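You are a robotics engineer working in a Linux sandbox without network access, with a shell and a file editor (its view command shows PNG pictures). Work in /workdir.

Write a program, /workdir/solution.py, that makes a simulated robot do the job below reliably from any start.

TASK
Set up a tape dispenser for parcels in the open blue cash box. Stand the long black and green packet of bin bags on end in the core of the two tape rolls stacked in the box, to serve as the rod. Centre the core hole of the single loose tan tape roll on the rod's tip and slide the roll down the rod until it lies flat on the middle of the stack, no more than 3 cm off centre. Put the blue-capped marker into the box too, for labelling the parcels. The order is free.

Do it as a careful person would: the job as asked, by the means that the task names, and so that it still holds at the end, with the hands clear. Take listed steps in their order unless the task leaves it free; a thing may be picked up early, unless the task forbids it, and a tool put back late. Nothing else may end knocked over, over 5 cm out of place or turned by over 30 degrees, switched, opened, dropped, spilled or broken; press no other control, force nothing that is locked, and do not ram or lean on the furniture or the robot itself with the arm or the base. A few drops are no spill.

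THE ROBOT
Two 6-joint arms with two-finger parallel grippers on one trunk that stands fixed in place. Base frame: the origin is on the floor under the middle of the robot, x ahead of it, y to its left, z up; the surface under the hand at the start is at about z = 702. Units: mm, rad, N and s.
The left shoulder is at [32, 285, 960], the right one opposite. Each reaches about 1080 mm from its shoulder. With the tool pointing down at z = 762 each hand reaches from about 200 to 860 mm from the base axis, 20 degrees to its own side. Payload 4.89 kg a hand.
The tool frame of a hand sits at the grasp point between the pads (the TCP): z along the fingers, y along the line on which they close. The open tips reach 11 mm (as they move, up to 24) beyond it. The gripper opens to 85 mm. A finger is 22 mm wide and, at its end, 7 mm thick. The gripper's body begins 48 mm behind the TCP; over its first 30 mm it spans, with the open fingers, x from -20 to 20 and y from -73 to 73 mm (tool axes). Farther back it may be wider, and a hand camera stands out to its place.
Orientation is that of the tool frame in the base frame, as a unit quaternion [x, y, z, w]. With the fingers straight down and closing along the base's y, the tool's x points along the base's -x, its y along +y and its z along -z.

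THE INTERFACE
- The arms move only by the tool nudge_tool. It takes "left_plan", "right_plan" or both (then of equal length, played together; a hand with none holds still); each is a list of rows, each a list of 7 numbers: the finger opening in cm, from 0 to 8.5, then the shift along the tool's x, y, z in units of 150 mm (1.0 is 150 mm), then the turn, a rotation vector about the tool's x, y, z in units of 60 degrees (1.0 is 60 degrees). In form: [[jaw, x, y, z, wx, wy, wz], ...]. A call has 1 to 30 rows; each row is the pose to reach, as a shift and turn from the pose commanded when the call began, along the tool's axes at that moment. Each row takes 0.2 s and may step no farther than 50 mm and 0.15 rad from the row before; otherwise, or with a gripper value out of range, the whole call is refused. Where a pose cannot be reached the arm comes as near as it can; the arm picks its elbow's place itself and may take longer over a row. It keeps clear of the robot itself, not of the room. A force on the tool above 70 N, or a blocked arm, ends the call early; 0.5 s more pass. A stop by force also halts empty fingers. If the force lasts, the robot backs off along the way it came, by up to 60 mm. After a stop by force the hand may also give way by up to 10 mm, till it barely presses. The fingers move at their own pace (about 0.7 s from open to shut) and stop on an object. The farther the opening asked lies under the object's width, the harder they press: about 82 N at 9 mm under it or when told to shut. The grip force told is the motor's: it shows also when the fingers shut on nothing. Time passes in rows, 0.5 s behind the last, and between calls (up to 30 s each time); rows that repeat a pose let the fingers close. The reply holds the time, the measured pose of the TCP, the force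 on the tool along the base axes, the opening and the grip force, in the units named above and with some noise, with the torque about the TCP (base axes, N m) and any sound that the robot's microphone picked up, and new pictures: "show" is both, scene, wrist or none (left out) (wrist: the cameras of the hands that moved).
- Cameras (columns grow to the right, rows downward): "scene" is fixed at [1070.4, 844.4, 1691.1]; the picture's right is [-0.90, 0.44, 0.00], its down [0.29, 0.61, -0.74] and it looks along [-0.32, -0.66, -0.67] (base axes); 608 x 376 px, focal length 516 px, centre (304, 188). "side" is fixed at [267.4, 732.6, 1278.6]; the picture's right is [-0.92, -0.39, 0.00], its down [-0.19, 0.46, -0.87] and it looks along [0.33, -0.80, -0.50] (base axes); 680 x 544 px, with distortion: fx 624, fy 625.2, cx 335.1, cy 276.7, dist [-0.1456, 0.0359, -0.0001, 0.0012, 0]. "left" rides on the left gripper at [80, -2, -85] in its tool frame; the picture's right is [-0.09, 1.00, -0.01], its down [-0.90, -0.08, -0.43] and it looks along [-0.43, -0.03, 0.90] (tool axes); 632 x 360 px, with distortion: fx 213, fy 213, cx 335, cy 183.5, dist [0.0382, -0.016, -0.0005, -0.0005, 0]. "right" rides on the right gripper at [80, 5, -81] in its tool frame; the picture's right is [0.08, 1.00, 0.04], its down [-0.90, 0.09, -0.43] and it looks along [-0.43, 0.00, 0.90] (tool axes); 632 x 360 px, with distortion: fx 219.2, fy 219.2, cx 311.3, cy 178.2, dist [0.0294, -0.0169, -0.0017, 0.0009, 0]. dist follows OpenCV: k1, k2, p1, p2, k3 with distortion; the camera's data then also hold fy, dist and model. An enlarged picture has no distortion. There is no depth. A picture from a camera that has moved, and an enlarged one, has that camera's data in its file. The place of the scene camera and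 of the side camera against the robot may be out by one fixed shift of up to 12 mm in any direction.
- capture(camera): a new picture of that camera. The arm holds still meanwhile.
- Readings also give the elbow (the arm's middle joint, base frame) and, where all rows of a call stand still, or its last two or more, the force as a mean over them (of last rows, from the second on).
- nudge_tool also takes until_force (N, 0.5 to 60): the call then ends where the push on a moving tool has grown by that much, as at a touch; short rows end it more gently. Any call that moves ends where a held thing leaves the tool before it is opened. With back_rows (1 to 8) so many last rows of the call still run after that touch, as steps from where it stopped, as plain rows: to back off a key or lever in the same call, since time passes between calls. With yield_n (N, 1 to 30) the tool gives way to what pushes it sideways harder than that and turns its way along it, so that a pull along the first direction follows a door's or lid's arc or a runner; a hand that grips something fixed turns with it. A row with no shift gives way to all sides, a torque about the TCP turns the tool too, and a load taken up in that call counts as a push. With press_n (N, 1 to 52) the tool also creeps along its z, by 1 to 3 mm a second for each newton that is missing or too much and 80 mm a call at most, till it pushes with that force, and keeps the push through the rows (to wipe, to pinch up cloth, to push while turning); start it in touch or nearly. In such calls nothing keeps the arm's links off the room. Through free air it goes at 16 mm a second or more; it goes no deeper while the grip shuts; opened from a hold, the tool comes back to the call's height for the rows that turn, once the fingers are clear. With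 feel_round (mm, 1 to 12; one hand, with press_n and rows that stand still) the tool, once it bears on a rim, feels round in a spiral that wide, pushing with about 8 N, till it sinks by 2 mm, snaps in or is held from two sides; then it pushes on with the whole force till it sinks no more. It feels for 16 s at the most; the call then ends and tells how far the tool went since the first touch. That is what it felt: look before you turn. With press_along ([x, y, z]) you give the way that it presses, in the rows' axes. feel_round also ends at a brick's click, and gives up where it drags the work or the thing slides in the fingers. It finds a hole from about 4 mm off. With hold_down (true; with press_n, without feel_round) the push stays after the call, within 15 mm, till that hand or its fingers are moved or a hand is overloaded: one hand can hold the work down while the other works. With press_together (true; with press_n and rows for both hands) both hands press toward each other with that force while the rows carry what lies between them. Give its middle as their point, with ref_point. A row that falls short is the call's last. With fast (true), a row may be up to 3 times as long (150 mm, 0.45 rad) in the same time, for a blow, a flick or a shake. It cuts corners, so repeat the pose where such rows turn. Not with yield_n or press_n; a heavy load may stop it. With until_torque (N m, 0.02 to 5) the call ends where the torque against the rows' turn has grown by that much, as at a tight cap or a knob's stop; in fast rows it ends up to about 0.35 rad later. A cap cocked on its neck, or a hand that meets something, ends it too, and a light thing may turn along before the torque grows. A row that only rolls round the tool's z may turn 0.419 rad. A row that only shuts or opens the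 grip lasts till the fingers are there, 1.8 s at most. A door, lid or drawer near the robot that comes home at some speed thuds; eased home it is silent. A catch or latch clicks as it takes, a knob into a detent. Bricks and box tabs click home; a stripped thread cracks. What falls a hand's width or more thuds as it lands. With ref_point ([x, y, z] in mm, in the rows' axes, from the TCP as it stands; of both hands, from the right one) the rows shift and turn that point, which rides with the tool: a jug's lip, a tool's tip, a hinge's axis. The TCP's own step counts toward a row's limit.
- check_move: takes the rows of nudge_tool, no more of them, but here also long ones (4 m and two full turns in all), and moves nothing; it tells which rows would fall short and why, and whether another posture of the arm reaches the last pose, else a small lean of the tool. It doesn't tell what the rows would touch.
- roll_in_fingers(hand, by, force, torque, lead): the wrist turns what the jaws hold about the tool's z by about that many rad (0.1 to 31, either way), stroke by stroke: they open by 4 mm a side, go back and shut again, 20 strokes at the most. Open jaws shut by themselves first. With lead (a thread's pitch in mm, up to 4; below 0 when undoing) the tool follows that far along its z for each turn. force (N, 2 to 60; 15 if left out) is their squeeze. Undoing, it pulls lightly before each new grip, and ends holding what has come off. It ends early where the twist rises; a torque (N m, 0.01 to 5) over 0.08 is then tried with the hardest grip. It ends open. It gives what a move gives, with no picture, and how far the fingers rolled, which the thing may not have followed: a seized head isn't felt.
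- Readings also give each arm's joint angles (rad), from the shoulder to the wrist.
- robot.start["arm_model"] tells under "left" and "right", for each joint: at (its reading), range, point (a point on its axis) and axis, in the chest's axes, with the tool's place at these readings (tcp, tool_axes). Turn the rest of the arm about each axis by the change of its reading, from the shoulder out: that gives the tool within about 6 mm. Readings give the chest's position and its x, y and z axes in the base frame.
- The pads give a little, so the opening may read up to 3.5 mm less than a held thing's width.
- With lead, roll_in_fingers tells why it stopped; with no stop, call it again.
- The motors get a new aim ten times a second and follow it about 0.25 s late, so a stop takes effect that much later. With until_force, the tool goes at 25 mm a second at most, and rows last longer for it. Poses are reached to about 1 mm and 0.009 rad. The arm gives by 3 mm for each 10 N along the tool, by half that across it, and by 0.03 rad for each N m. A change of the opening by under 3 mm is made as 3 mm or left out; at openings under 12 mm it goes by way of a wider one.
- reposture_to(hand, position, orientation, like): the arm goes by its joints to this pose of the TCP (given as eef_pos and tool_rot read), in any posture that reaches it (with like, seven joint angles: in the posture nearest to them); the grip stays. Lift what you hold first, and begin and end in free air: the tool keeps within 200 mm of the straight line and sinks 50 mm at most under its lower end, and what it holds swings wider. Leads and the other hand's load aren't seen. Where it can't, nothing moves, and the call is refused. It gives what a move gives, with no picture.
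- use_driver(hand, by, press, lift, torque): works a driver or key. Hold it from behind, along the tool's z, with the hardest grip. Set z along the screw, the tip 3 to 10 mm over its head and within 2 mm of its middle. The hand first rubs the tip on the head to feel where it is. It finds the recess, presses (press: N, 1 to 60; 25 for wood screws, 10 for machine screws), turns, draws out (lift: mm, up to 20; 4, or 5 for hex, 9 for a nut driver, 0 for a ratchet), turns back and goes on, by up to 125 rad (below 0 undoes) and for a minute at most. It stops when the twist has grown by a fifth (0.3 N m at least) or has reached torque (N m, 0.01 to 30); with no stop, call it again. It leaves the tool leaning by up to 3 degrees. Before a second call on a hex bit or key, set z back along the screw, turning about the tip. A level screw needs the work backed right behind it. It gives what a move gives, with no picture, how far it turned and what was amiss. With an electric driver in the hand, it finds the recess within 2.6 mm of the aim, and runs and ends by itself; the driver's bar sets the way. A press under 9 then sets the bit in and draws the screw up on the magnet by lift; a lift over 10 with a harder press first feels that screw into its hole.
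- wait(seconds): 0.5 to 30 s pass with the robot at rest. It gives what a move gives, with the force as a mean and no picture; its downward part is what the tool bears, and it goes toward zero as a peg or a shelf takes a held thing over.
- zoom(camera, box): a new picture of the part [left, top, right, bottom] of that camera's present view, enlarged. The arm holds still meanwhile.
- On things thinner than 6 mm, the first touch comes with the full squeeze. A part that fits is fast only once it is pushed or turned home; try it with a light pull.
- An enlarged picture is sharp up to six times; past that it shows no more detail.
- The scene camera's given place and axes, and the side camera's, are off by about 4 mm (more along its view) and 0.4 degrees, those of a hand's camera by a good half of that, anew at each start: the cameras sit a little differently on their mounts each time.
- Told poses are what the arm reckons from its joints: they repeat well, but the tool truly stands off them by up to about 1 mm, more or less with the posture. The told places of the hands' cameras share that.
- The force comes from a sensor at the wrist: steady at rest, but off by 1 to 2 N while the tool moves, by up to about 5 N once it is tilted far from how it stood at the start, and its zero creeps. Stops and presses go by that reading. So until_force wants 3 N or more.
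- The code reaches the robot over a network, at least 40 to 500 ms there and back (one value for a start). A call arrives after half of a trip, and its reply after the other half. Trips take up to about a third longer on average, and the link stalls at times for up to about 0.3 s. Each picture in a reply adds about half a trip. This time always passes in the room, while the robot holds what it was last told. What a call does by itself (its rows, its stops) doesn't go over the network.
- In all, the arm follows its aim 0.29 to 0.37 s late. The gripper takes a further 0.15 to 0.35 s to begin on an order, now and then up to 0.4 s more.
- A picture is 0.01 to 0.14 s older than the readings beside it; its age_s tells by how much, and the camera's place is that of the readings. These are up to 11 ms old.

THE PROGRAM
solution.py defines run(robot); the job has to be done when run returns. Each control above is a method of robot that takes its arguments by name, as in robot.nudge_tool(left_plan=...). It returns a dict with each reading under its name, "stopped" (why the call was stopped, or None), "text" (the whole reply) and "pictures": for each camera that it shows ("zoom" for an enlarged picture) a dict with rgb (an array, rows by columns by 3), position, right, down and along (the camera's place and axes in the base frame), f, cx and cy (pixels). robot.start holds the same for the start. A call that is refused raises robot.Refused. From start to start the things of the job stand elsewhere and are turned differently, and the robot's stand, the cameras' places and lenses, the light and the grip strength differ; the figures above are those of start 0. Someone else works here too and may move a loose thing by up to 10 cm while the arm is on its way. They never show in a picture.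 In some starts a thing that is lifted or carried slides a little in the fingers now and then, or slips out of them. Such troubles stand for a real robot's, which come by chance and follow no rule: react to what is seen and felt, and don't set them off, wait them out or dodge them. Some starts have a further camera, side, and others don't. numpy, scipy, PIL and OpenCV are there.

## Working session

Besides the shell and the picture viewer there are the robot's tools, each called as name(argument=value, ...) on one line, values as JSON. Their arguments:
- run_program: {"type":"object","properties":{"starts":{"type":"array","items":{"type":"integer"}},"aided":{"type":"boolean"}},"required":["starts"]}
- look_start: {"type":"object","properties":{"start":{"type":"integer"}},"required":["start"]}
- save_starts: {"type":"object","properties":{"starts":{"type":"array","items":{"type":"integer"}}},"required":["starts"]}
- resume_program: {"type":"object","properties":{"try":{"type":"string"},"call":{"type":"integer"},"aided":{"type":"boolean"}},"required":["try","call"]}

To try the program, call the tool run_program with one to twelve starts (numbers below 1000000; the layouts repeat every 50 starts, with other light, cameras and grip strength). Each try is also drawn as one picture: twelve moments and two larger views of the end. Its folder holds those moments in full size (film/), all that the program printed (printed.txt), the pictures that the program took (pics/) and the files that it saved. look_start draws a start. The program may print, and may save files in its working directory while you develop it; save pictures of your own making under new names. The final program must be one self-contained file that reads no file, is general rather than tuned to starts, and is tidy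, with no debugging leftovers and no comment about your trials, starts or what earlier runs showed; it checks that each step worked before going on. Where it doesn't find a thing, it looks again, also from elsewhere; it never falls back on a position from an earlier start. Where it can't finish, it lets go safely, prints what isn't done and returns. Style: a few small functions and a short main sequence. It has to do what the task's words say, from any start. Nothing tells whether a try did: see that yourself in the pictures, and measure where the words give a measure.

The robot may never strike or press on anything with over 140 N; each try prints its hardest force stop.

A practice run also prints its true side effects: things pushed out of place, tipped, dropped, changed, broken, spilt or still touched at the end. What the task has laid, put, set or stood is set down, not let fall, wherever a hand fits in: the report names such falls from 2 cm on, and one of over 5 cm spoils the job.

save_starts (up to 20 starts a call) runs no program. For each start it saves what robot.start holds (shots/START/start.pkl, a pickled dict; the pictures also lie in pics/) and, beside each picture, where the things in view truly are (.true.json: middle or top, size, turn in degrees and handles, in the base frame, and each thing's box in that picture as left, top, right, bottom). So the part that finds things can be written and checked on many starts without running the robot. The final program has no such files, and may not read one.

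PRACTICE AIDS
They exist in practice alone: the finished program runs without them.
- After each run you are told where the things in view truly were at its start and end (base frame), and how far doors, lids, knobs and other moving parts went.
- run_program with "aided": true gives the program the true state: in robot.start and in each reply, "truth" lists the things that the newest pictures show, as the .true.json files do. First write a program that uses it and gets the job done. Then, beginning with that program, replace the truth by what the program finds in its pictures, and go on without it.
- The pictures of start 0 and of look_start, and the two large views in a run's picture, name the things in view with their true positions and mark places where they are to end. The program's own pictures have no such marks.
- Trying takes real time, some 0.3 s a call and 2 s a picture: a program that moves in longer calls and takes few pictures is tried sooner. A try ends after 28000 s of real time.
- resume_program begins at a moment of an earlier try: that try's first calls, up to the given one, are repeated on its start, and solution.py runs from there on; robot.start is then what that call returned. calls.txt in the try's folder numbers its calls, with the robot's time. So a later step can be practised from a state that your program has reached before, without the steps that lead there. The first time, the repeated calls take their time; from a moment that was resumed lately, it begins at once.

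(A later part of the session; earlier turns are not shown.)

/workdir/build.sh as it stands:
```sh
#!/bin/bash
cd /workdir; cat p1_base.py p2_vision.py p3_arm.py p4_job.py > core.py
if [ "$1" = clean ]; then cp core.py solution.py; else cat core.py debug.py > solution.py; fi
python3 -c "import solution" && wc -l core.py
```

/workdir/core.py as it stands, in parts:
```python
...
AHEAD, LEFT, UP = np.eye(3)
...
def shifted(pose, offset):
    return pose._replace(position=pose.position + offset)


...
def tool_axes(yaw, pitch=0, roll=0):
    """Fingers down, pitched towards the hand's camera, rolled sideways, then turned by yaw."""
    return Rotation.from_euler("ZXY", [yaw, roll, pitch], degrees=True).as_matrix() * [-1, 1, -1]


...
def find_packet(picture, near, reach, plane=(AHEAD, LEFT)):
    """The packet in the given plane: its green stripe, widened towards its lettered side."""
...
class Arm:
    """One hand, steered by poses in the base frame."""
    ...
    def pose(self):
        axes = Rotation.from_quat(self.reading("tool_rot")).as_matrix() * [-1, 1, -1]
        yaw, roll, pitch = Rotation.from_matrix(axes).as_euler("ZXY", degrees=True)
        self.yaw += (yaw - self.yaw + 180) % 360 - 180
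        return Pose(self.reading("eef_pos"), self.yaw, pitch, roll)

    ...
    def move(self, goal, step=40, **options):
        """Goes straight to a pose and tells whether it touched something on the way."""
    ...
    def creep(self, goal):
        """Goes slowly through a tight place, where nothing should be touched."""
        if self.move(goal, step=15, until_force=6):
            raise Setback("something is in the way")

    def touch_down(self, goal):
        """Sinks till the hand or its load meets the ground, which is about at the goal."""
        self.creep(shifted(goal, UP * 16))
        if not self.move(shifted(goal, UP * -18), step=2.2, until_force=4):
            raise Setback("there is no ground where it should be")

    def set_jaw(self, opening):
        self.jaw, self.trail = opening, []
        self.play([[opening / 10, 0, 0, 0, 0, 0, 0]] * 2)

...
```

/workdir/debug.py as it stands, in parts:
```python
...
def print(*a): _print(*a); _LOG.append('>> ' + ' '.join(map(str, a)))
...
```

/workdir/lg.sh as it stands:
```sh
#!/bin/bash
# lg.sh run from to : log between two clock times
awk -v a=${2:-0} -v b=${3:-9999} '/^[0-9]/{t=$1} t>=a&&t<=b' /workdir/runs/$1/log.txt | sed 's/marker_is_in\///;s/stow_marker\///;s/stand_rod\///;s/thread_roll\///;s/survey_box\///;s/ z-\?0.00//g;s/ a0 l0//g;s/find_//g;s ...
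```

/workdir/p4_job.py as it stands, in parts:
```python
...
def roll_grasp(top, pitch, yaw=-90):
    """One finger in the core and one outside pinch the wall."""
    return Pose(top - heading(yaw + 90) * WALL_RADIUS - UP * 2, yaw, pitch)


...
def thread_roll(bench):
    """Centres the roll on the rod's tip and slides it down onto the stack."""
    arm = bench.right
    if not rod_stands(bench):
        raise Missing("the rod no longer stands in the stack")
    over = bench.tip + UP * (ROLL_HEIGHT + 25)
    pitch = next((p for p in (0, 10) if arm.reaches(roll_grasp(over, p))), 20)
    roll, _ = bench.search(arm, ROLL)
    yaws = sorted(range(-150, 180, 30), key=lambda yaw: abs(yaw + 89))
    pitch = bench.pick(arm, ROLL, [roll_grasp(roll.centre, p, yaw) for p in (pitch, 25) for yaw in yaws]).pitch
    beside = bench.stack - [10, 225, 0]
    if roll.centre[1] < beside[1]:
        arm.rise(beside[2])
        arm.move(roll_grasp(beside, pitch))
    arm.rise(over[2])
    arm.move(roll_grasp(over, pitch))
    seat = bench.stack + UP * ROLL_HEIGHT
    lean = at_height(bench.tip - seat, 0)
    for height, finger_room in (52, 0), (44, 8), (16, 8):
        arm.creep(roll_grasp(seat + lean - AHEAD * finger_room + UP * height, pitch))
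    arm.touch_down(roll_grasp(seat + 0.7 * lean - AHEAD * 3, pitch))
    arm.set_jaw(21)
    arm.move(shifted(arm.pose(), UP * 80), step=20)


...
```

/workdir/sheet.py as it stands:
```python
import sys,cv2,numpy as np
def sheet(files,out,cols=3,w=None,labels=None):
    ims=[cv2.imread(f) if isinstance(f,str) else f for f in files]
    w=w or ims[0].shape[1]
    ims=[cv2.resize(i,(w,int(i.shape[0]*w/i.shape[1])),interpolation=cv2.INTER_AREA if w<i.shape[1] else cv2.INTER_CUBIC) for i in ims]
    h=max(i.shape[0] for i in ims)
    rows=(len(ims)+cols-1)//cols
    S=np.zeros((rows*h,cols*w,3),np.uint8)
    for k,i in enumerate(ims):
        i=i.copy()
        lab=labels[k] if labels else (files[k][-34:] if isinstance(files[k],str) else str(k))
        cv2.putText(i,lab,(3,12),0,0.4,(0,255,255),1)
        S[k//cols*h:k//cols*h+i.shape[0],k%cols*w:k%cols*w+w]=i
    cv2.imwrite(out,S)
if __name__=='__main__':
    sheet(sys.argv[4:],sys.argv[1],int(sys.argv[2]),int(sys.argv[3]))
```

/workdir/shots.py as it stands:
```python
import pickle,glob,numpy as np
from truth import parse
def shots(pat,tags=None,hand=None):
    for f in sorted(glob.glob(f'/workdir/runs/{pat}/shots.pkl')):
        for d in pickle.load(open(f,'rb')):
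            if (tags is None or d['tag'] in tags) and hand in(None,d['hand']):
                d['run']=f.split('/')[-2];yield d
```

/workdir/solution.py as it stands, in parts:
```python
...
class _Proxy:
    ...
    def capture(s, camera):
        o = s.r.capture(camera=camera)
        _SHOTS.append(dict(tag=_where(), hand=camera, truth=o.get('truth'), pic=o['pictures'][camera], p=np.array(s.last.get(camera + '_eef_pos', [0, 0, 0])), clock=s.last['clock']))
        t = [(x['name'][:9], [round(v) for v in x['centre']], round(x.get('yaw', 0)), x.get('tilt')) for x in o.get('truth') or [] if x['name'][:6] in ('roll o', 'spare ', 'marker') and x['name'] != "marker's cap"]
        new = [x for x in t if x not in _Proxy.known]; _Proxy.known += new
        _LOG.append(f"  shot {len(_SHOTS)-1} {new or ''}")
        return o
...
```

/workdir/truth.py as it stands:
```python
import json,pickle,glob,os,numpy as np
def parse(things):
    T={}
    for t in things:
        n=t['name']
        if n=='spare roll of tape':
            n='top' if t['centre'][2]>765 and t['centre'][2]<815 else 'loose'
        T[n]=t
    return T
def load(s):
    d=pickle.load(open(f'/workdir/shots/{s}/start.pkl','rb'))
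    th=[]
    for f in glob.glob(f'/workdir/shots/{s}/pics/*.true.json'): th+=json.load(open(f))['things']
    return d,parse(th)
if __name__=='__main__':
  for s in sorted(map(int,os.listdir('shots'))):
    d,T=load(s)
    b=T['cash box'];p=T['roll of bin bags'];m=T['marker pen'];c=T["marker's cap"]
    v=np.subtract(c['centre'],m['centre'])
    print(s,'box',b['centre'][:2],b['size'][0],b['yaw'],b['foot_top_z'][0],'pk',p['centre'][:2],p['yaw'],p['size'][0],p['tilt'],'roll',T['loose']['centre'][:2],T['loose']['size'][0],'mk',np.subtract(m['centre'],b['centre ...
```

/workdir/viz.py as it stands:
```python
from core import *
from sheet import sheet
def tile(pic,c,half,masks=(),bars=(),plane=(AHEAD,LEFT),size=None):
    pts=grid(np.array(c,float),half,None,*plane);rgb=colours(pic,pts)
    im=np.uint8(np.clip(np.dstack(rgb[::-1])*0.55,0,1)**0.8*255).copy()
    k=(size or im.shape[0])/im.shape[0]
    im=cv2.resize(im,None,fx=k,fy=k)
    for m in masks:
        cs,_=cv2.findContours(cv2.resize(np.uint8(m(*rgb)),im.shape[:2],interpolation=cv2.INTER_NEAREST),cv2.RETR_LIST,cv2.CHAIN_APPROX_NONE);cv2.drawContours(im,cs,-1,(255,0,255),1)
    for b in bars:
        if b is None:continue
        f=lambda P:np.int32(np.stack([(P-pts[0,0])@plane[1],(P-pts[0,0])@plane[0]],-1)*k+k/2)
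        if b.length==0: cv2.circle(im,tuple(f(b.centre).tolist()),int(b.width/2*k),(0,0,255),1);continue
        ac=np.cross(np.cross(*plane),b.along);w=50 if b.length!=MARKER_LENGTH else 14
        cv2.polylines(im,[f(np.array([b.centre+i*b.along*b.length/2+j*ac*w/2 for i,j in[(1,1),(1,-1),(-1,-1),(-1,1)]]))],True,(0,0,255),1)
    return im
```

run_program(starts=[5,21,22,23,24,25,26,27], aided=true)

```text
start 5: the program ran to its end; ended at 591 s after 304 calls; force stops 0; side effects: tape roll tipped; cash box tipped; spare tape tipped; cash box was pushed out of place; picture: runs/017_start5/film.png
truly, at the start (base frame, mm): roll of bin bags middle [674.0, -424.0, 720.0], turned 100.0 degrees; cash box middle [642.0, 18.0, 722.0], turned -97.0 degrees; spare roll of tape middle [477.0, -473.0, 723.0], turned 121.0 degrees; spare roll of tape middle [651.0, 17.0, 784.0], turned 83.0 degrees; marker pen middle [665.0, 196.0, 701.0], turned -141.0 degrees; cash box's lid middle [771.0, 3.0, 827.0], turned to 105.0 degrees (shut 0.0, open 105.0); cash box's key middle [561.0, 21.0, 726.0], turned to -0.0 degrees (shut 0.0, open 90.0); roll of packing tape middle [651.0, 17.0, 726.0], turned 83.0 degrees; marker's cap middle [630.0, 240.0, 701.0], turned -141.0 degrees; stapler arm middle [608.0, 381.0, 733.0], turned to -0.0 degrees (shut 0.0, open 9.0)
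truly, at the end (base frame, mm): roll of bin bags middle [633.0, -139.0, 719.0], turned 165.0 degrees; cash box middle [633.0, 27.0, 779.0], turned -109.0 degrees; spare roll of tape middle [477.0, -473.0, 723.0], turned 121.0 degrees; spare roll of tape middle [732.0, 29.0, 753.0], turned 60.0 degrees; marker pen middle [649.0, 94.0, 755.0], turned -89.0 degrees; cash box's key middle [593.0, 33.0, 849.0], turned to -0.0 degrees (shut 0.0, open 90.0); marker's cap middle [621.0, 106.0, 803.0], turned -89.0 degrees; cash box's lid middle [782.0, -26.0, 727.0], turned to 105.0 degrees (shut 0.0, open 105.0); roll of packing tape middle [654.0, 28.0, 756.0], turned 70.0 degrees; striped scarf middle [1006.0, -392.0, 839.0], its own corners [[847.0, -377.0, 813.0], [943.0, -245.0, 804.0], [943.0, -243.0, 820.0], [842.0, -376.0, 835.0]], 26% lying open; folded pyjama trousers middle [987.0, -409.0, 799.0]; clear plastic bag middle [1012.0, -417.0, 785.0]; folded vest middle [1015.0, -412.0, 825.0]; folded joggers middle [996.0, -407.0, 769.0]; stapler arm middle [608.0, 381.0, 733.0], turned to -0.0 degrees (shut 0.0, open 9.0)
truly, parts that move: cash box's lid turns from 0 (shut) to 105 (open) degrees: 105 at the start, 105 to 105 on the way, 105 at the end; cash box's key turns from 0 (shut) to 90 (open) degrees: -0 at the start, -0 to -0 on the way, -0 at the end; stapler arm turns from 0 (shut) to 9 (open) degrees: -0 at the start, -0 to -0 on the way, -0 at the end
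Setback: the load slipped out of the fingers
Setback: the marker has been moved
Setback: the marker had to be laid in the open first
Setback: the load slipped out of the fingers
Setback: the packet has been moved
Setback: the load slipped out of the fingers
Setback: the load slipped out of the fingers
Setback: the fingers missed
Setback: the fingers missed
Setback: something is in the way
Giving up: the stack is nowhere to be seen
Not done: the packet does not stand in the stack, and the roll is not on it.

start 21: the program ran to its end; ended at 633 s after 336 calls; force stops 0; side effects: none; picture: runs/017_start21/film.png
truly, at the start (base frame, mm): roll of bin bags middle [710.0, -267.0, 733.0], turned 178.0 degrees; cash box middle [673.0, 208.0, 735.0], turned -85.0 degrees; spare roll of tape middle [807.0, -445.0, 737.0], turned -110.0 degrees; spare roll of tape middle [681.0, 209.0, 798.0], turned 95.0 degrees; marker pen middle [655.0, 382.0, 715.0], turned -41.0 degrees; cash box's lid middle [796.0, 219.0, 835.0], turned to 105.0 degrees (shut 0.0, open 105.0); stapler arm middle [613.0, 517.0, 747.0], turned to -0.0 degrees (shut 0.0, open 9.0); marker's cap middle [614.0, 417.0, 715.0], turned -41.0 degrees; roll of packing tape middle [681.0, 209.0, 740.0], turned 95.0 degrees; cash box's key middle [596.0, 195.0, 739.0], turned to -0.0 degrees (shut 0.0, open 90.0); stapler middle [614.0, 518.0, 723.0], turned -159.0 degrees
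truly, at the end (base frame, mm): roll of bin bags middle [711.0, 209.0, 800.0], turned 178.0 degrees; cash box middle [673.0, 208.0, 735.0], turned -85.0 degrees; spare roll of tape middle [810.0, -437.0, 737.0], turned -100.0 degrees; spare roll of tape middle [708.0, 210.0, 798.0], turned 94.0 degrees; marker pen middle [671.0, 271.0, 717.0], turned -85.0 degrees; cash box's lid middle [796.0, 219.0, 835.0], turned to 105.0 degrees (shut 0.0, open 105.0); roll of packing tape middle [692.0, 211.0, 740.0], turned 94.0 degrees; cash box's key middle [596.0, 195.0, 739.0], turned to -0.0 degrees (shut 0.0, open 90.0); striped scarf middle [1109.0, -127.0, 853.0], its own corners [[950.0, -145.0, 827.0], [1017.0, 4.0, 818.0], [1017.0, 5.0, 834.0], [946.0, -145.0, 849.0]], 26% lying open; marker's cap middle [617.0, 267.0, 718.0], turned -84.0 degrees; folded pyjama trousers middle [1094.0, -148.0, 813.0]; folded vest middle [1122.0, -145.0, 839.0]; clear plastic bag middle [1120.0, -151.0, 799.0]; folded joggers middle [1103.0, -144.0, 783.0]; folded jumper middle [1101.0, -157.0, 755.0]
truly, parts that move: cash box's lid turns from 0 (shut) to 105 (open) degrees: 105 at the start, 105 to 105 on the way, 105 at the end; stapler arm turns from 0 (shut) to 9 (open) degrees: -0 at the start, -0 to -0 on the way, -0 at the end; cash box's key turns from 0 (shut) to 90 (open) degrees: -0 at the start, -0 to -0 on the way, -0 at the end
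Setback: something is in the way
Setback: something is in the way
Setback: something is in the way
Setback: something is in the way
Setback: something is in the way
Giving up: the stack is nowhere to be seen
Not done: the roll does not lie on the stack.

start 22: the program ran to its end; ended at 333 s after 179 calls; force stops 0; side effects: none; picture: runs/017_start22/film.png
truly, at the start (base frame, mm): roll of bin bags middle [783.0, -198.0, 723.0], turned -99.0 degrees; cash box middle [714.0, 137.0, 725.0], turned -87.0 degrees; spare roll of tape middle [688.0, -441.0, 728.0], turned -5.0 degrees; spare roll of tape middle [722.0, 138.0, 789.0], turned 93.0 degrees; marker pen middle [704.0, 313.0, 705.0], turned -176.0 degrees; cash box's key middle [639.0, 128.0, 729.0], turned to -0.0 degrees (shut 0.0, open 90.0); roll of packing tape middle [722.0, 138.0, 731.0], turned 93.0 degrees; cash box's lid middle [834.0, 143.0, 823.0], turned to 105.0 degrees (shut 0.0, open 105.0); stapler arm middle [646.0, 448.0, 738.0], turned to -0.0 degrees (shut 0.0, open 9.0); marker's cap middle [701.0, 366.0, 705.0], turned -176.0 degrees; stapler middle [647.0, 449.0, 714.0], turned -124.0 degrees
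truly, at the end (base frame, mm): roll of bin bags middle [734.0, 137.0, 790.0], turned 1.0 degrees; cash box middle [714.0, 137.0, 725.0], turned -87.0 degrees; spare roll of tape middle [733.0, 139.0, 847.0], turned -10.0 degrees; spare roll of tape middle [725.0, 138.0, 789.0], turned 93.0 degrees; marker pen middle [717.0, 203.0, 708.0], turned -87.0 degrees; cash box's lid middle [834.0, 143.0, 823.0], turned to 105.0 degrees (shut 0.0, open 105.0); roll of packing tape middle [722.0, 138.0, 731.0], turned 93.0 degrees; cash box's key middle [639.0, 128.0, 729.0], turned to -0.0 degrees (shut 0.0, open 90.0); marker's cap middle [664.0, 201.0, 708.0], turned -87.0 degrees; stapler arm middle [646.0, 448.0, 738.0], turned to -0.0 degrees (shut 0.0, open 9.0); stapler middle [647.0, 449.0, 714.0], turned -124.0 degrees
truly, parts that move: cash box's key turns from 0 (shut) to 90 (open) degrees: -0 at the start, -0 to -0 on the way, -0 at the end; cash box's lid turns from 0 (shut) to 105 (open) degrees: 105 at the start, 105 to 105 on the way, 105 at the end; stapler arm turns from 0 (shut) to 9 (open) degrees: -0 at the start, -0 to -0 on the way, -0 at the end
Setback: the load slipped out of the fingers
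Setback: the load slipped out of the fingers

start 23: the program ran to its end; ended at 288 s after 180 calls; force stops 0; side effects: none; picture: runs/017_start23/film.png
truly, at the start (base frame, mm): roll of bin bags middle [595.0, -167.0, 716.0], turned 174.0 degrees; cash box middle [680.0, 35.0, 717.0], turned -96.0 degrees; spare roll of tape middle [628.0, -408.0, 720.0], turned 112.0 degrees; spare roll of tape middle [688.0, 34.0, 781.0], turned 84.0 degrees; marker pen middle [698.0, 209.0, 697.0], turned -53.0 degrees; cash box's lid middle [802.0, 21.0, 817.0], turned to 105.0 degrees (shut 0.0, open 105.0); cash box's key middle [603.0, 37.0, 722.0], turned to -0.0 degrees (shut 0.0, open 90.0); roll of packing tape middle [688.0, 34.0, 723.0], turned 84.0 degrees; marker's cap middle [664.0, 251.0, 698.0], turned -53.0 degrees; stapler arm middle [684.0, 349.0, 733.0], turned to -0.0 degrees (shut 0.0, open 9.0); stapler middle [685.0, 349.0, 707.0], turned 178.0 degrees; striped scarf middle [1042.0, -380.0, 836.0], its own corners [[882.0, -366.0, 810.0], [978.0, -234.0, 801.0], [977.0, -232.0, 816.0], [878.0, -365.0, 832.0]], 26% lying open
truly, at the end (base frame, mm): roll of bin bags middle [672.0, 32.0, 771.0], turned -3.0 degrees; cash box middle [680.0, 35.0, 717.0], turned -96.0 degrees; spare roll of tape middle [652.0, 30.0, 840.0], turned 123.0 degrees; spare roll of tape middle [666.0, 31.0, 783.0], turned 85.0 degrees; marker pen middle [688.0, 96.0, 700.0], turned -97.0 degrees; cash box's lid middle [802.0, 21.0, 817.0], turned to 105.0 degrees (shut 0.0, open 105.0); roll of packing tape middle [691.0, 31.0, 723.0], turned 82.0 degrees; cash box's key middle [603.0, 37.0, 722.0], turned to -0.0 degrees (shut 0.0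, open 90.0); marker's cap middle [635.0, 103.0, 700.0], turned -97.0 degrees; stapler arm middle [684.0, 349.0, 733.0], turned to -0.0 degrees (shut 0.0, open 9.0); stapler middle [685.0, 349.0, 707.0], turned 178.0 degrees
truly, parts that move: cash box's lid turns from 0 (shut) to 105 (open) degrees: 105 at the start, 105 to 105 on the way, 105 at the end; cash box's key turns from 0 (shut) to 90 (open) degrees: -0 at the start, -0 to -0 on the way, -0 at the end; stapler arm turns from 0 (shut) to 9 (open) degrees: -0 at the start, -0 to -0 on the way, -0 at the end
Setback: something is in the way
Setback: the load slipped out of the fingers

start 24: the program ran to its end; ended at 317 s after 180 calls; force stops 0; side effects: none; picture: runs/017_start24/film.png
truly, at the start (base frame, mm): roll of bin bags middle [551.0, -83.0, 731.0], turned -30.0 degrees; cash box middle [643.0, 122.0, 733.0], turned -92.0 degrees; spare roll of tape middle [580.0, -296.0, 735.0], turned 62.0 degrees; spare roll of tape middle [652.0, 122.0, 795.0], turned 88.0 degrees; marker pen middle [645.0, 296.0, 712.0], turned -46.0 degrees; cash box's lid middle [768.0, 118.0, 835.0], turned to 105.0 degrees (shut 0.0, open 105.0); cash box's key middle [565.0, 118.0, 737.0], turned to -0.0 degrees (shut 0.0, open 90.0); marker's cap middle [607.0, 336.0, 713.0], turned -46.0 degrees; roll of packing tape middle [652.0, 122.0, 737.0], turned 88.0 degrees; stapler arm middle [618.0, 444.0, 745.0], turned to -0.0 degrees (shut 0.0, open 9.0); stapler middle [619.0, 444.0, 721.0], turned 169.0 degrees
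truly, at the end (base frame, mm): roll of bin bags middle [663.0, 122.0, 801.0], turned 178.0 degrees; cash box middle [643.0, 122.0, 733.0], turned -92.0 degrees; spare roll of tape middle [659.0, 121.0, 853.0], turned 63.0 degrees; spare roll of tape middle [655.0, 122.0, 795.0], turned 88.0 degrees; marker pen middle [649.0, 183.0, 715.0], turned -91.0 degrees; cash box's lid middle [768.0, 118.0, 835.0], turned to 105.0 degrees (shut 0.0, open 105.0); roll of packing tape middle [652.0, 122.0, 737.0], turned 88.0 degrees; cash box's key middle [565.0, 118.0, 737.0], turned to -0.0 degrees (shut 0.0, open 90.0); marker's cap middle [594.0, 185.0, 715.0], turned -91.0 degrees; stapler arm middle [618.0, 444.0, 745.0], turned to -0.0 degrees (shut 0.0, open 9.0); stapler middle [619.0, 444.0, 721.0], turned 169.0 degrees
truly, parts that move: cash box's lid turns from 0 (shut) to 105 (open) degrees: 105 at the start, 105 to 105 on the way, 105 at the end; cash box's key turns from 0 (shut) to 90 (open) degrees: -0 at the start, -0 to -0 on the way, -0 at the end; stapler arm turns from 0 (shut) to 9 (open) degrees: -0 at the start, -0 to -0 on the way, -0 at the end
Setback: the load slipped out of the fingers
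Setback: the packet sits badly in the fingers

start 25: the program ran to its end; ended at 294 s after 186 calls; force stops 0; side effects: none; picture: runs/017_start25/film.png
truly, at the start (base frame, mm): roll of bin bags middle [640.0, -139.0, 717.0], turned 13.0 degrees; cash box middle [689.0, 121.0, 719.0], turned -91.0 degrees; spare roll of tape middle [719.0, -289.0, 721.0], turned 6.0 degrees; spare roll of tape middle [698.0, 121.0, 782.0], turned 89.0 degrees; marker pen middle [690.0, 296.0, 699.0], turned -47.0 degrees; stapler arm middle [658.0, 432.0, 733.0], turned to -0.0 degrees (shut 0.0, open 9.0); marker's cap middle [652.0, 334.0, 699.0], turned -47.0 degrees; stapler middle [660.0, 432.0, 708.0], turned 176.0 degrees; cash box's lid middle [812.0, 120.0, 819.0], turned to 105.0 degrees (shut 0.0, open 105.0); cash box's key middle [612.0, 115.0, 723.0], turned to -0.0 degrees (shut 0.0, open 90.0); roll of packing tape middle [698.0, 121.0, 724.0], turned 89.0 degrees
truly, at the end (base frame, mm): roll of bin bags middle [707.0, 122.0, 785.0], turned 0.0 degrees; cash box middle [689.0, 121.0, 719.0], turned -91.0 degrees; spare roll of tape middle [705.0, 122.0, 840.0], turned 6.0 degrees; spare roll of tape middle [700.0, 121.0, 782.0], turned 89.0 degrees; marker pen middle [692.0, 184.0, 701.0], turned -90.0 degrees; cash box's lid middle [812.0, 120.0, 819.0], turned to 105.0 degrees (shut 0.0, open 105.0); roll of packing tape middle [698.0, 121.0, 724.0], turned 89.0 degrees; cash box's key middle [612.0, 115.0, 723.0], turned to -0.0 degrees (shut 0.0, open 90.0); marker's cap middle [638.0, 185.0, 701.0], turned -90.0 degrees; stapler arm middle [658.0, 432.0, 733.0], turned to -0.0 degrees (shut 0.0, open 9.0); stapler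 middle [660.0, 432.0, 708.0], turned 176.0 degrees
truly, parts that move: stapler arm turns from 0 (shut) to 9 (open) degrees: -0 at the start, -0 to -0 on the way, -0 at the end; cash box's lid turns from 0 (shut) to 105 (open) degrees: 105 at the start, 105 to 105 on the way, 105 at the end; cash box's key turns from 0 (shut) to 90 (open) degrees: -0 at the start, -0 to -0 on the way, -0 at the end
Setback: the load slipped out of the fingers
Setback: the load slipped out of the fingers
Setback: the roll has been moved

start 26: the program ran to its end; ended at 463 s after 296 calls; force stops 0; side effects: spare tape tipped; cash box was pushed out of place; spare tape was dropped, not set down; spare tape hangs over the edge; picture: runs/017_start26/film.png
truly, at the start (base frame, mm): roll of bin bags middle [788.0, -71.0, 735.0], turned -92.0 degrees; cash box middle [666.0, 76.0, 737.0], turned -93.0 degrees; spare roll of tape middle [682.0, -531.0, 738.0], turned -80.0 degrees; spare roll of tape middle [675.0, 75.0, 799.0], turned 87.0 degrees; marker pen middle [671.0, 248.0, 716.0], turned -48.0 degrees; stapler arm middle [635.0, 372.0, 753.0], turned to -0.0 degrees (shut 0.0, open 9.0); marker's cap middle [634.0, 290.0, 717.0], turned -48.0 degrees; cash box's lid middle [794.0, 69.0, 841.0], turned to 105.0 degrees (shut 0.0, open 105.0); stapler middle [636.0, 373.0, 726.0], turned -157.0 degrees; cash box's key middle [586.0, 73.0, 741.0], turned to -0.0 degrees (shut 0.0, open 90.0); roll of packing tape middle [675.0, 75.0, 741.0], turned 87.0 degrees
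truly, at the end (base frame, mm): roll of bin bags middle [846.0, -82.0, 787.0], turned -91.0 degrees; cash box middle [740.0, -14.0, 737.0], turned -64.0 degrees; spare roll of tape middle [754.0, -91.0, 761.0], turned 17.0 degrees; spare roll of tape middle [740.0, -4.0, 799.0], turned 114.0 degrees; marker pen middle [718.0, 44.0, 719.0], turned -64.0 degrees; cash box's lid middle [855.0, 42.0, 841.0], turned to 105.0 degrees (shut 0.0, open 105.0); roll of packing tape middle [745.0, -7.0, 741.0], turned 116.0 degrees; marker's cap middle [667.0, 20.0, 719.0], turned -64.0 degrees; cash box's key middle [671.0, -55.0, 741.0], turned to -0.0 degrees (shut 0.0, open 90.0); striped scarf middle [1052.0, -317.0, 855.0], its own corners [[892.0, -313.0, 829.0], [979.0, -175.0, 819.0], [979.0, -173.0, 835.0], [887.0, -312.0, 850.0]], 26% lying open; folded pyjama trousers middle [1034.0, -335.0, 814.0]; folded vest middle [1062.0, -336.0, 840.0]; clear plastic bag middle [1060.0, -341.0, 799.0]; folded joggers middle [1043.0, -333.0, 784.0]; folded jumper middle [1039.0, -346.0, 756.0]; stapler arm middle [635.0, 372.0, 753.0], turned to -0.0 degrees (shut 0.0, open 9.0)
truly, parts that move: stapler arm turns from 0 (shut) to 9 (open) degrees: -0 at the start, -0 to -0 on the way, -0 at the end; cash box's lid turns from 0 (shut) to 105 (open) degrees: 105 at the start, 105 to 105 on the way, 105 at the end; cash box's key turns from 0 (shut) to 90 (open) degrees: -0 at the start, -0 to -0 on the way, -0 at the end
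Setback: the packet has been moved
Setback: the packet has been moved
Setback: the load slipped out of the fingers
Setback: the packet is not to be seen over the stack
Setback: the fingers missed
Giving up: the stack is nowhere to be seen
Not done: the roll does not lie on the stack.

start 27: the program ran to its end; ended at 201 s after 134 calls; force stops 0; side effects: none; picture: runs/017_start27/film.png
truly, at the start (base frame, mm): roll of bin bags middle [834.0, -70.0, 734.0], turned -57.0 degrees; cash box middle [684.0, 258.0, 735.0], turned -84.0 degrees; spare roll of tape middle [665.0, -192.0, 737.0], turned -112.0 degrees; spare roll of tape middle [692.0, 258.0, 798.0], turned 96.0 degrees; marker pen middle [664.0, 431.0, 715.0], turned -39.0 degrees; cash box's key middle [608.0, 243.0, 739.0], turned to -0.0 degrees (shut 0.0, open 90.0); marker's cap middle [622.0, 465.0, 715.0], turned -39.0 degrees; roll of packing tape middle [692.0, 258.0, 740.0], turned 96.0 degrees; stapler arm middle [593.0, 585.0, 751.0], turned to -0.0 degrees (shut 0.0, open 9.0); cash box's lid middle [806.0, 270.0, 835.0], turned to 105.0 degrees (shut 0.0, open 105.0); stapler middle [594.0, 586.0, 725.0], turned -157.0 degrees
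truly, at the end (base frame, mm): roll of bin bags middle [705.0, 258.0, 802.0], turned 1.0 degrees; cash box middle [684.0, 258.0, 735.0], turned -84.0 degrees; spare roll of tape middle [703.0, 263.0, 856.0], turned -110.0 degrees; spare roll of tape middle [696.0, 259.0, 798.0], turned 96.0 degrees; marker pen middle [683.0, 326.0, 718.0], turned 95.0 degrees; cash box's lid middle [806.0, 270.0, 835.0], turned to 105.0 degrees (shut 0.0, open 105.0); roll of packing tape middle [692.0, 259.0, 740.0], turned 96.0 degrees; cash box's key middle [608.0, 243.0, 739.0], turned to -0.0 degrees (shut 0.0, open 90.0); marker's cap middle [629.0, 321.0, 718.0], turned 95.0 degrees; stapler arm middle [593.0, 585.0, 751.0], turned to -0.0 degrees (shut 0.0, open 9.0)
truly, parts that move: cash box's key turns from 0 (shut) to 90 (open) degrees: -0 at the start, -0 to -0 on the way, -0 at the end; stapler arm turns from 0 (shut) to 9 (open) degrees: -0 at the start, -0 to -0 on the way, -0 at the end; cash box's lid turns from 0 (shut) to 105 (open) degrees: 105 at the start, 105 to 105 on the way, 105 at the end
```

```bash
cd /workdir; W=200 ./lg.sh 017_start21 100 185 | grep -v look_down | cut -c1-250 | head -40; echo; echo ==== 23;  W=240 ./lg.sh 017_start23 75 215 | grep -v -e look_down -e set_jaw | head -70
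```

```text
101.0 r fetch_packet/pick/take/grip/set_jaw [762,-265,741] y-2 p28 o47.5 g85 F[-1,-1,2] 
105.4 r fetch_packet/stand_by [640,-109,829] y-3 p28 o47.5 g85 F[0,-1,-3] 
106.5 r fetch_packet/stand_by [638,-110,829] y0 p28 o47.5 g85 F[-1,-1,-3] 
110.4 r fetch_packet [670,-20,968] y0 p-34 o47.5 g86 F[0,0,-4] 
113.3 r fetch_packet [673,210,1007] y-0 p-63 o47.5 g85 F[0,0,-4] 
  shot 18 [('roll of b',[681,210,954],-34,90)] | ring [681.5,216.4,827.5] w76.9 | packet [680.5,210.2,945.8] a180 z1.00 l158 w27.1
114.8 r stand_rod [674,210,989] y0 p-63 o47.5 g85 F[1,0,-4] 
120.4 r creep [674,210,877] y0 p-62 o47.5 g85 F[0,0,-3] 
121.8 r touch_down/creep [687,210,874] y-0 p-59 o47.5 g85 F[0,0,-4] 
125.9 r touch_down [688,211,855] y-0 p-59 o47.5 g85 F[0,0,-2] TOUCH
127.4 r set_jaw [688,211,855] y-0 p-59 o50.9 g0 F[1,-1,0] 
129.1 r set_jaw [688,211,855] y-0 p-58 o55.9 g0 F[0,0,0] 
130.8 r set_jaw [688,211,855] y-0 p-58 o71.4 g0 F[1,0,0] 
132.9 r stand_rod [626,210,888] y-0 p-59 o71.4 g0 F[0,0,0] 
138.7 r rod_stands/stand_by [639,-110,994] y0 p-0 o71.4 g0 F[0,0,0] 
  shot 19 [('roll of b',[693,209,802],178,86),('spare rol',[684,210,798],95,0)] | ring [682.1,211.0,827.5] w79.6 | box [666.6,208.8,762.5] a5 l157 w237.9 | box [666.6,208.8,762.5] a5 l157 w237.9 | tip
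151.3 l rod_stands/watch [681,446,1043] y-90 p-40 o85.1 g0 F[1,0,-1] 
152.4 r roll_is_on/stand_by [642,-109,993] y-0 p0 o71.4 g0 F[-1,0,0] 
  shot 20  | ring None
160.1 r rod_stands/stand_by [642,-109,994] y0 p0 o71.4 g0 F[0,0,0] 
  shot 21  | ring [682.0,211.2,827.5] w79.7 | box [666.5,208.8,762.5] a5 l157 w237.9 | box [666.5,208.8,762.5] a5 l157 w237.9 | tip [693.9,209.4,894.5]
167.9 l rod_stands/watch [682,446,1044] y-90 p-40 o85.1 g0 F[1,0,-1] 
  shot 22  | ring [806.6,-443.2,766.5] w79.5
178.8 r pick/take [763,-443,915] y-90 p0 o85.1 g0 F[0,0,0] 
  shot 23  | ring [809.1,-446.2,766.5] w80.7
180.8 r pick/take [764,-444,839] y-90 p-0 o85.1 g0 F[0,0,0] 
  shot 24  | ring [809.6,-447.0,766.5] w81.5
183.1 r pick/take/set_jaw [764,-444,840] y-90 p-0 o39.9 g0 F[0,0,0] 

==== 23
  shot 14  | packet [595.0,-162.1,717.4] a174 l178 w13.3
79.3 r fetch_packet/pick/take [649,-167,873] y-5 p28 o85.1 g0 F[-3,2,0] 
  shot 15  | packet [595.6,-162.3,717.4] a174 l177 w12.6
80.9 r fetch_packet/pick/take [648,-168,798] y-6 p28 o85.1 g0 F[-3,3,0] 
  shot 16  | packet [595.9,-162.2,717.4] a174 l176 w11.6
86.6 r fetch_packet/pick/take/creep [649,-168,724] y-6 p28 o72.5 g0 F[-4,2,0] 
  shot 17  | packet [596.0,-162.5,717.4] a174 l172 w10.0
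92.8 r fetch_packet/stand_by [651,-288,811] y-6 p28 o48.1 g48 F[-3,3,-2] 
93.9 r fetch_packet/stand_by [651,-288,812] y-0 p28 o48.1 g47 F[-3,2,-2] 
97.7 r fetch_packet [681,-197,950] y0 p-35 o48.1 g47 F[2,-3,-2] 
100.5 r fetch_packet [684,32,991] y-0 p-62 o48.1 g47 F[4,-4,-2] 
  shot 18 [('roll of b',[692,30,935],-74,91)] | ring [687.2,30.1,810.4] w77.3 | packet [688.1,32.0,931.8] a180 z1.00 l151 w26.3
101.6 r stand_rod [684,31,966] y-0 p-62 o48.1 g47 F[4,-4,-2] 
107.1 r creep [684,32,853] y-0 p-62 o48.1 g47 F[4,-4,-2] 
108.4 r touch_down/creep [697,31,852] y0 p-58 o48.1 g47 F[3,-4,-2] 
111.6 r touch_down [698,32,840] y-0 p-59 o48.1 g46 F[5,-4,0] TOUCH
118.6 r stand_rod [637,32,874] y-0 p-59 o72.2 g0 F[4,-4,0] 
124.1 r rod_stands/stand_by [652,-288,975] y0 p-0 o72.2 g0 F[0,0,0] 
  shot 19 [('roll of b',[671,34,771],-6,120),('spare rol',[661,30,784],86,16),('roll of p',[691,31,723],82,0)] | ring [655.8,26.7,810.4] w77.9 | box [664.1,30.6,745.4] a-14 l151 w229.1
  shot 20  | ring [657.5,26.8,810.4] w76.8 | box [666.0,29.9,745.4] a-14 l152 w230.0 | box [666.0,29.9,745.4] a-14 l152 w230.0 | tip [651.8,32.4,877.4]
137.8 l rod_stands/watch [656,261,1026] y-90 p-40 o85.1 g0 F[-3,-2,1] 
138.9 r roll_is_on/stand_by [618,-294,977] y-0 p-0 o72.2 g0 F[0,1,0] 
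  shot 21  | ring None
146.0 r rod_stands/stand_by [618,-292,976] y0 p-0 o72.2 g0 F[0,0,0] 
  shot 22  | ring [657.6,26.7,810.4] w76.7 | box [666.1,29.8,745.4] a-14 l152 w230.2 | box [666.1,29.8,745.4] a-14 l152 w230.2 | tip [652.5,32.7,877.4]
153.2 l rod_stands/watch [658,262,1024] y-90 p-40 o85.1 g0 F[-3,-1,1] 
  shot 23  | ring [627.6,-405.6,749.4] w78.4
161.0 r pick/take [585,-406,897] y-90 p0 o84.7 g0 F[0,0,0] 
  shot 24  | ring [630.1,-407.7,749.4] w78.5
162.7 r pick/take [585,-406,822] y-90 p-0 o84.7 g0 F[0,0,0] 
  shot 25  | ring [629.9,-407.1,749.4] w78.0
167.9 r pick/take/creep [586,-406,772] y-90 p0 o40.0 g0 F[1,0,2] TOUCH
>> Setback: something is in the way
175.8 r roll_is_on/stand_by [618,-293,976] y0 p0 o40.0 g0 F[0,0,1] 
  shot 26 [('spare rol',[585,-450,720],112,0)] | ring None
182.9 r rod_stands/stand_by [618,-293,976] y0 p0 o40.0 g0 F[1,0,0] 
  shot 27  | ring [657.5,27.0,810.4] w76.6 | box [665.9,29.8,745.4] a-15 l152 w229.9 | box [665.9,29.8,745.4] a-15 l152 w229.9 | tip [652.3,32.0,877.4]
190.2 l rod_stands/watch [656,263,1024] y-90 p-40 o85.1 g0 F[-3,-2,1] 
  shot 28  | ring [585.8,-447.1,749.4] w78.4
  shot 29  | ring [585.1,-447.1,749.4] w78.4
199.7 r pick/take [543,-447,898] y-90 p0 o85.1 g0 F[1,1,0] 
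  shot 30  | ring [587.7,-449.6,749.4] w78.5
201.5 r pick/take [542,-447,822] y-90 p-0 o85.1 g0 F[1,0,1] 
  shot 31  | ring [587.7,-448.6,749.4] w78.0
207.3 r pick/take/creep [543,-447,748] y-90 p0 o40.3 g0 F[0,0,0] 
  shot 32  | ring [586.9,-447.4,749.4] w76.7
214.0 r thread_roll [606,-198,808] y-90 p0 o14.4 g67 F[0,0,-2] 
```

```bash
cd /workdir && W=220 ./lg.sh 017_start21 185 275 | grep -v -e look_down -e put_back | head -24; grep -e 'roll of b' runs/017_start21/log.txt | cut -c1-160; python3 - <<'EOF'
import sys;sys.path.insert(0,'/workdir')
from viz import *
from shots import shots
ims=[];lab=[]
for r in '017_start21','017_start23','017_start22','017_start25':
    for d in shots(r):
        if 'gauge' in d['tag']:
            a=[a for n,a in d['calls'] if n=='find_packet'][0];b=find_packet(d['pic'],*a)
            ims.append(np.rot90(tile(d['pic'],a[0],130,[is_green],[b],(AHEAD,UP),300)).copy());lab.append(r)
            print(r,[(t['centre'],t['size'],t['yaw'],t['tilt']) for t in d['truth'] if t['name']=='roll of bin bags'],d['p'])
sheet(ims,'my/a.png',5,labels=lab)
EOF
```

```text
187.2 r pick/take/creep [764,-443,765] y-90 p-0 o39.9 g0 F[0,0,0] 
  shot 25  | ring [810.4,-449.1,766.5] w83.4
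189.7 r pick/take/grip/set_jaw [764,-443,765] y-90 p-0 o14.4 g79 F[-1,0,0] 
195.9 r thread_roll [628,-14,827] y-90 p0 o14.4 g78 F[0,-1,-2] 
201.6 r thread_roll [652,210,976] y-90 p0 o14.4 g79 F[-1,-1,-2] 
204.2 r creep [652,209,936] y-90 p0 o14.4 g79 F[0,-1,-2] 
205.6 r creep [643,210,928] y-90 p0 o14.4 g79 F[0,0,-2] 
207.2 r creep [644,210,919] y-90 p0 o14.4 g79 F[0,-1,-1] TOUCH
>> Setback: something is in the way
237.2 r roll_is_on/stand_by [641,-109,994] y-0 p-0 o29.3 g0 F[0,-1,0] 
  shot 26 [('roll of b',[697,209,802],178,84),('spare rol',[807,-444,737],-109,0),('spare rol',[689,210,798],95,0),('roll of p',[683,209,740],95,0)] | ring None
244.8 r rod_stands/stand_by [642,-109,994] y-0 p0 o29.3 g0 F[-1,0,-1] 
  shot 27  | ring [686.7,211.2,827.5] w79.9 | box [666.7,208.7,762.5] a5 l157 w238.1 | box [666.7,208.7,762.5] a5 l157 w238.1 | tip [698.2,208.8,894.5]
252.7 l rod_stands/watch [688,447,1044] y-90 p-40 o85.1 g0 F[1,0,-1] 
  shot 28  | ring [807.3,-442.0,766.5] w79.7
263.6 r pick/take [765,-443,915] y-90 p0 o85.1 g0 F[0,0,0] 
  shot 29  | ring [809.7,-445.1,766.5] w80.7
265.7 r pick/take [765,-442,840] y-90 p0 o85.1 g0 F[0,0,0] 
  shot 30  | ring [810.1,-446.2,766.5] w81.5
268.4 r pick/take/set_jaw [765,-442,840] y-90 p0 o40.3 g0 F[-1,0,0] 
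272.5 r pick/take/creep [766,-442,764] y-90 p0 o40.3 g0 F[0,0,0] 
  shot 31  | ring [811.2,-448.3,766.5] w83.5
275.0 r pick/take/grip/set_jaw [766,-442,764] y-90 p0 o14.4 g75 F[0,0,0] 
  shot 0 [('roll of b', [710, -267, 733], 178, 2), ('spare rol', [807, -445, 737], -110, 0), ('spare rol', [681, 209, 798], 95, 0), ('marker pe', [655, 382, 715
  shot 18 [('roll of b', [681, 210, 954], -34, 90)] | find_ring [681.5, 216.4, 827.5] a0 z0.00 l0 w76.9 | find_packet [680.5, 210.2, 945.8] a180 z1.00 l158 w27.
  shot 19 [('roll of b', [693, 209, 802], 178, 86), ('spare rol', [684, 210, 798], 95, 0)] | find_ring [682.1, 211.0, 827.5] a0 z0.00 l0 w79.6 | find_box [666.6
  shot 26 [('roll of b', [697, 209, 802], 178, 84), ('spare rol', [807, -444, 737], -109, 0), ('spare rol', [689, 210, 798], 95, 0), ('roll of p', [683, 209, 74
  shot 32 [('roll of b', [700, 209, 801], 178, 82), ('spare rol', [808, -444, 737], -107, 0), ('spare rol', [693, 210, 798], 95, 0), ('roll of p', [685, 210, 74
  shot 38 [('roll of b', [704, 209, 801], 178, 79), ('spare rol', [808, -442, 737], -106, 0), ('spare rol', [699, 210, 798], 94, 0), ('roll of p', [688, 210, 74
  shot 46 [('roll of b', [707, 209, 800], 178, 77), ('spare rol', [808, -439, 737], -103, 0), ('spare rol', [703, 210, 798], 94, 0), ('roll of p', [690, 211, 74
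  shot 52 [('roll of b', [711, 209, 800], 178, 75), ('spare rol', [810, -437, 737], -100, 0), ('spare rol', [708, 210, 798], 94, 0), ('roll of p', [692, 211, 74
017_start21 [([681.0, 210.0, 954.0], [181.0, 48.0, 50.0], -34.0, 90)] [ 679.4  445.1 1042.9]
017_start23 [([692.0, 30.0, 935.0], [180.0, 48.0, 50.0], -74.0, 91)] [ 691.9  267.1 1024. ]
017_start22 [([732.0, 138.0, 943.0], [176.0, 47.0, 49.0], 177.0, 99)] [ 725.   373.8 1031.1]
017_start25 [([699.0, 122.0, 937.0], [180.0, 48.0, 50.0], -94.0, 90)] [ 696.3  356.8 1026.5]
```

View /workdir/my/a.png

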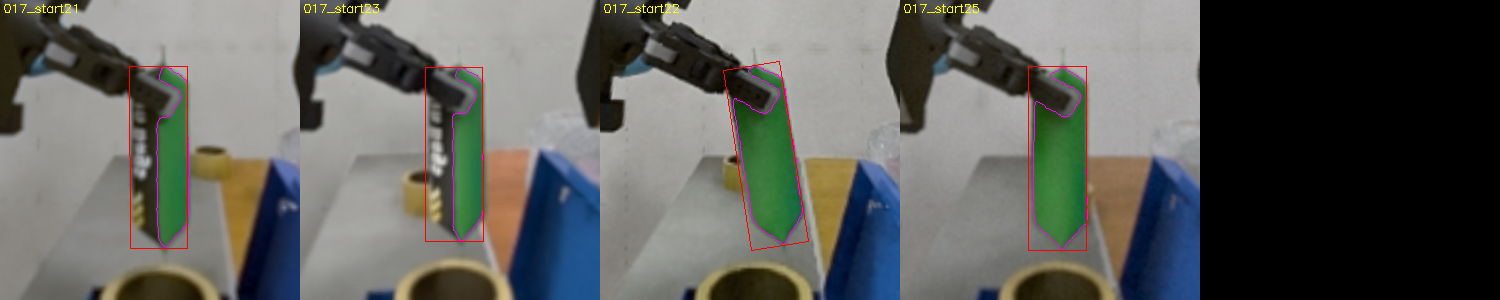

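```bash
cd /workdir && python3 - <<'EOF'
p='/workdir/p4_job.py';s=open(p).read()
s=s.replace('''    for height, finger_room in (52, 0), (44, 8), (16, 8):
        arm.creep(roll_grasp(seat + lean - AHEAD * finger_room + UP * height, pitch))
    arm.touch_down(roll_grasp(seat + 0.7 * lean - AHEAD * 3, pitch))
''','''    for height, finger_room in (52, 2), (32, 2), (30, 8), (16, 8):
        arm.creep(roll_grasp(seat + 1.3 * lean - AHEAD * finger_room + UP * height, pitch))
    arm.touch_down(roll_grasp(seat + 0.9 * lean - AHEAD * 3, pitch))
''')
open(p,'w').write(s)
EOF
cat exp1.py mk1.sh; grep -e ' 10[0-9]\.' -e ' 11[0-9]\.' runs/017_start23/calls.txt;  W=150 ./lg.sh 017_start23 111 119
```

```text
TRIALS = %s
def run(robot):
    R = Arm(robot, "right"); R.jaw = 41
    def tr(tag):
        o = robot.capture(camera="left"); T = {t['name']: t for t in o['truth'] if t['centre'][1] > 50}
        p, a, b = T['roll of bin bags'], T['spare roll of tape'], T['roll of packing tape']
        f = lambda v: ','.join('%.0f' % x for x in v)
        if tag: print(tag, 'pk', f(np.subtract(p['centre'], [666, 144, 793])), p['tilt'], 'top', f(np.subtract(a['centre'], [666, 144, 790])[:2]), 'low', f(np.subtract(b['centre'], [666, 144, 732])[:2]), end=' | ')
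        return p, a
    p, a = tr(''); st = np.array([666, 144, 819.])
    foot = (np.array(p['centre']) - UP * p['size'][0] / 2 - R.pose().position) @ tool_axes(0, -62)
    def at(x, d, lean): return Pose(st + AHEAD * x - UP * d - tool_axes(0, lean - 62) @ foot, 0, lean - 62)
    R.move(at(0, -15, 0)); R.creep(at(0, 60, 0))
    XF, LEAN, BACK = TRIALS
    R.creep(at(XF, 102, LEAN)); tr('deep')
    R.move(at(XF, 132, LEAN), step=2, until_force=4)
    g = at(XF, 116, LEAN)
    if BACK: R.move(g._replace(position=at_height(g.position, R.pose().position[2] + BACK)))
    tr('down')
    R.set_jaw(51); tr('open1'); R.set_jaw(55); tr('open2'); R.set_jaw(72)
    R.move(shifted(R.pose(), tool_axes(0, -62)[:, 2] * -70), step=15); tr('back')
    robot.wait(seconds=30); tr('late')
#!/bin/bash
cd /workdir; cat core.py > solution.py; python3 -c "print(open('exp1.py').read().replace('%s','$1',1))" >> solution.py
73 100.5 s nudge_tool
74 100.6 s capture
75 101.6 s nudge_tool
76 107.1 s nudge_tool
77 108.4 s nudge_tool
78 111.6 s nudge_tool
79 113.4 s nudge_tool
80 115.0 s nudge_tool
81 116.6 s nudge_tool
82 118.6 s nudge_tool
111.6 r touch_down [698,32,840] y-0 p-59 o48.1 g46 F[5,-4,0] TOUCH
113.4 r set_jaw [698,32,840] y-0 p-59 o52.2 g1 F[4,-4,-1] 
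115.0 r set_jaw [698,32,840] y-0 p-59 o55.9 g0 F[4,-4,0] 
116.6 r set_jaw [698,32,840] y-0 p-59 o72.2 g0 F[4,-4,-1] 
118.6 r stand_rod [637,32,874] y-0 p-59 o72.2 g0 F[4,-4,0] 
```

```bash
cd /workdir && ./build.sh && cat > exp2.py <<'EOF'

def run(robot):
    R = Arm(robot, "right"); R.jaw = 41; ims = []
    def tr(tag):
        o = robot.capture(camera="left"); T = {t['name']: t for t in o['truth'] if t['centre'][1] > -50}
        p, a, b = T['roll of bin bags'], T['spare roll of tape'], T['roll of packing tape']
        f = lambda v: ','.join('%.0f' % x for x in v)
        print(tag, 'pk', f(np.subtract(p['centre'], [688, 34, 784])), p['yaw'], p['tilt'], 'top', f(np.subtract(a['centre'], [688, 34, 781])), a['tilt'], 'low', f(np.subtract(b['centre'], [688, 34, 723])))
        ims.append(cv2.resize(o['pictures']['left']['rgb'][40:300, 240:420, ::-1], None, fx=1.4, fy=1.4))
    tr('down')
    for e in 3.5, 8, 24:
        R.set_jaw(48.1 + e); tr(e)
    R.move(shifted(R.pose(), tool_axes(0, -62)[:, 2] * -70), step=20); tr('back')
    cv2.imwrite('seq.png', np.hstack(ims))
EOF
cat core.py exp2.py > solution.py
```

```text
695 core.py
```

resume_program(try="runs/017_start23", call=78, aided=true)

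```text
start 23: the program ran to its end; ended at 119 s after 9 calls; force stops 0; side effects: the hand isn't clear of bag roll; picture: runs/018_start23/film.png
truly, at the start (base frame, mm): roll of bin bags middle [595.0, -167.0, 716.0], turned 174.0 degrees; cash box middle [680.0, 35.0, 717.0], turned -96.0 degrees; spare roll of tape middle [628.0, -408.0, 720.0], turned 112.0 degrees; spare roll of tape middle [688.0, 34.0, 781.0], turned 84.0 degrees; marker pen middle [698.0, 209.0, 697.0], turned -53.0 degrees; cash box's lid middle [802.0, 21.0, 817.0], turned to 105.0 degrees (shut 0.0, open 105.0); cash box's key middle [603.0, 37.0, 722.0], turned to -0.0 degrees (shut 0.0, open 90.0); roll of packing tape middle [688.0, 34.0, 723.0], turned 84.0 degrees; marker's cap middle [664.0, 251.0, 698.0], turned -53.0 degrees; stapler arm middle [684.0, 349.0, 733.0], turned to -0.0 degrees (shut 0.0, open 9.0); stapler middle [685.0, 349.0, 707.0], turned 178.0 degrees; striped scarf middle [1042.0, -380.0, 836.0], its own corners [[882.0, -366.0, 810.0], [978.0, -234.0, 801.0], [977.0, -232.0, 816.0], [878.0, -365.0, 832.0]], 26% lying open
truly, at the end (base frame, mm): roll of bin bags middle [672.0, 27.0, 780.0], turned 1.0 degrees; cash box middle [680.0, 35.0, 717.0], turned -96.0 degrees; spare roll of tape middle [628.0, -408.0, 720.0], turned 112.0 degrees; spare roll of tape middle [674.0, 29.0, 781.0], turned 86.0 degrees; marker pen middle [688.0, 96.0, 700.0], turned -97.0 degrees; cash box's key middle [603.0, 37.0, 722.0], turned to -0.0 degrees (shut 0.0, open 90.0); roll of packing tape middle [691.0, 33.0, 723.0], turned 84.0 degrees; cash box's lid middle [802.0, 21.0, 817.0], turned to 105.0 degrees (shut 0.0, open 105.0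); marker's cap middle [635.0, 103.0, 700.0], turned -97.0 degrees; stapler arm middle [684.0, 349.0, 733.0], turned to -0.0 degrees (shut 0.0, open 9.0); stapler middle [685.0, 349.0, 707.0], turned 178.0 degrees
truly, parts that move: cash box's lid turns from 0 (shut) to 105 (open) degrees: 105 at the start, 105 to 105 on the way, 105 at the end; cash box's key turns from 0 (shut) to 90 (open) degrees: -0 at the start, -0 to -0 on the way, -0 at the end; stapler arm turns from 0 (shut) to 9 (open) degrees: -0 at the start, -0 to -0 on the way, -0 at the end
down pk 14,-4,1 -154.0 87 top 6,-2,0 0 low 3,-1,0
3.5 pk 14,-6,0 -166.0 87 top 6,-2,0 0 low 3,-1,0
8 pk -2,-6,-1 -2.0 98 top 5,-2,0 0 low 3,-1,0
24 pk -8,-7,-2 0.0 102 top -4,-4,0 0 low 3,-1,0
back pk -16,-7,-4 1.0 107 top -14,-5,0 0 low 3,-1,0
```

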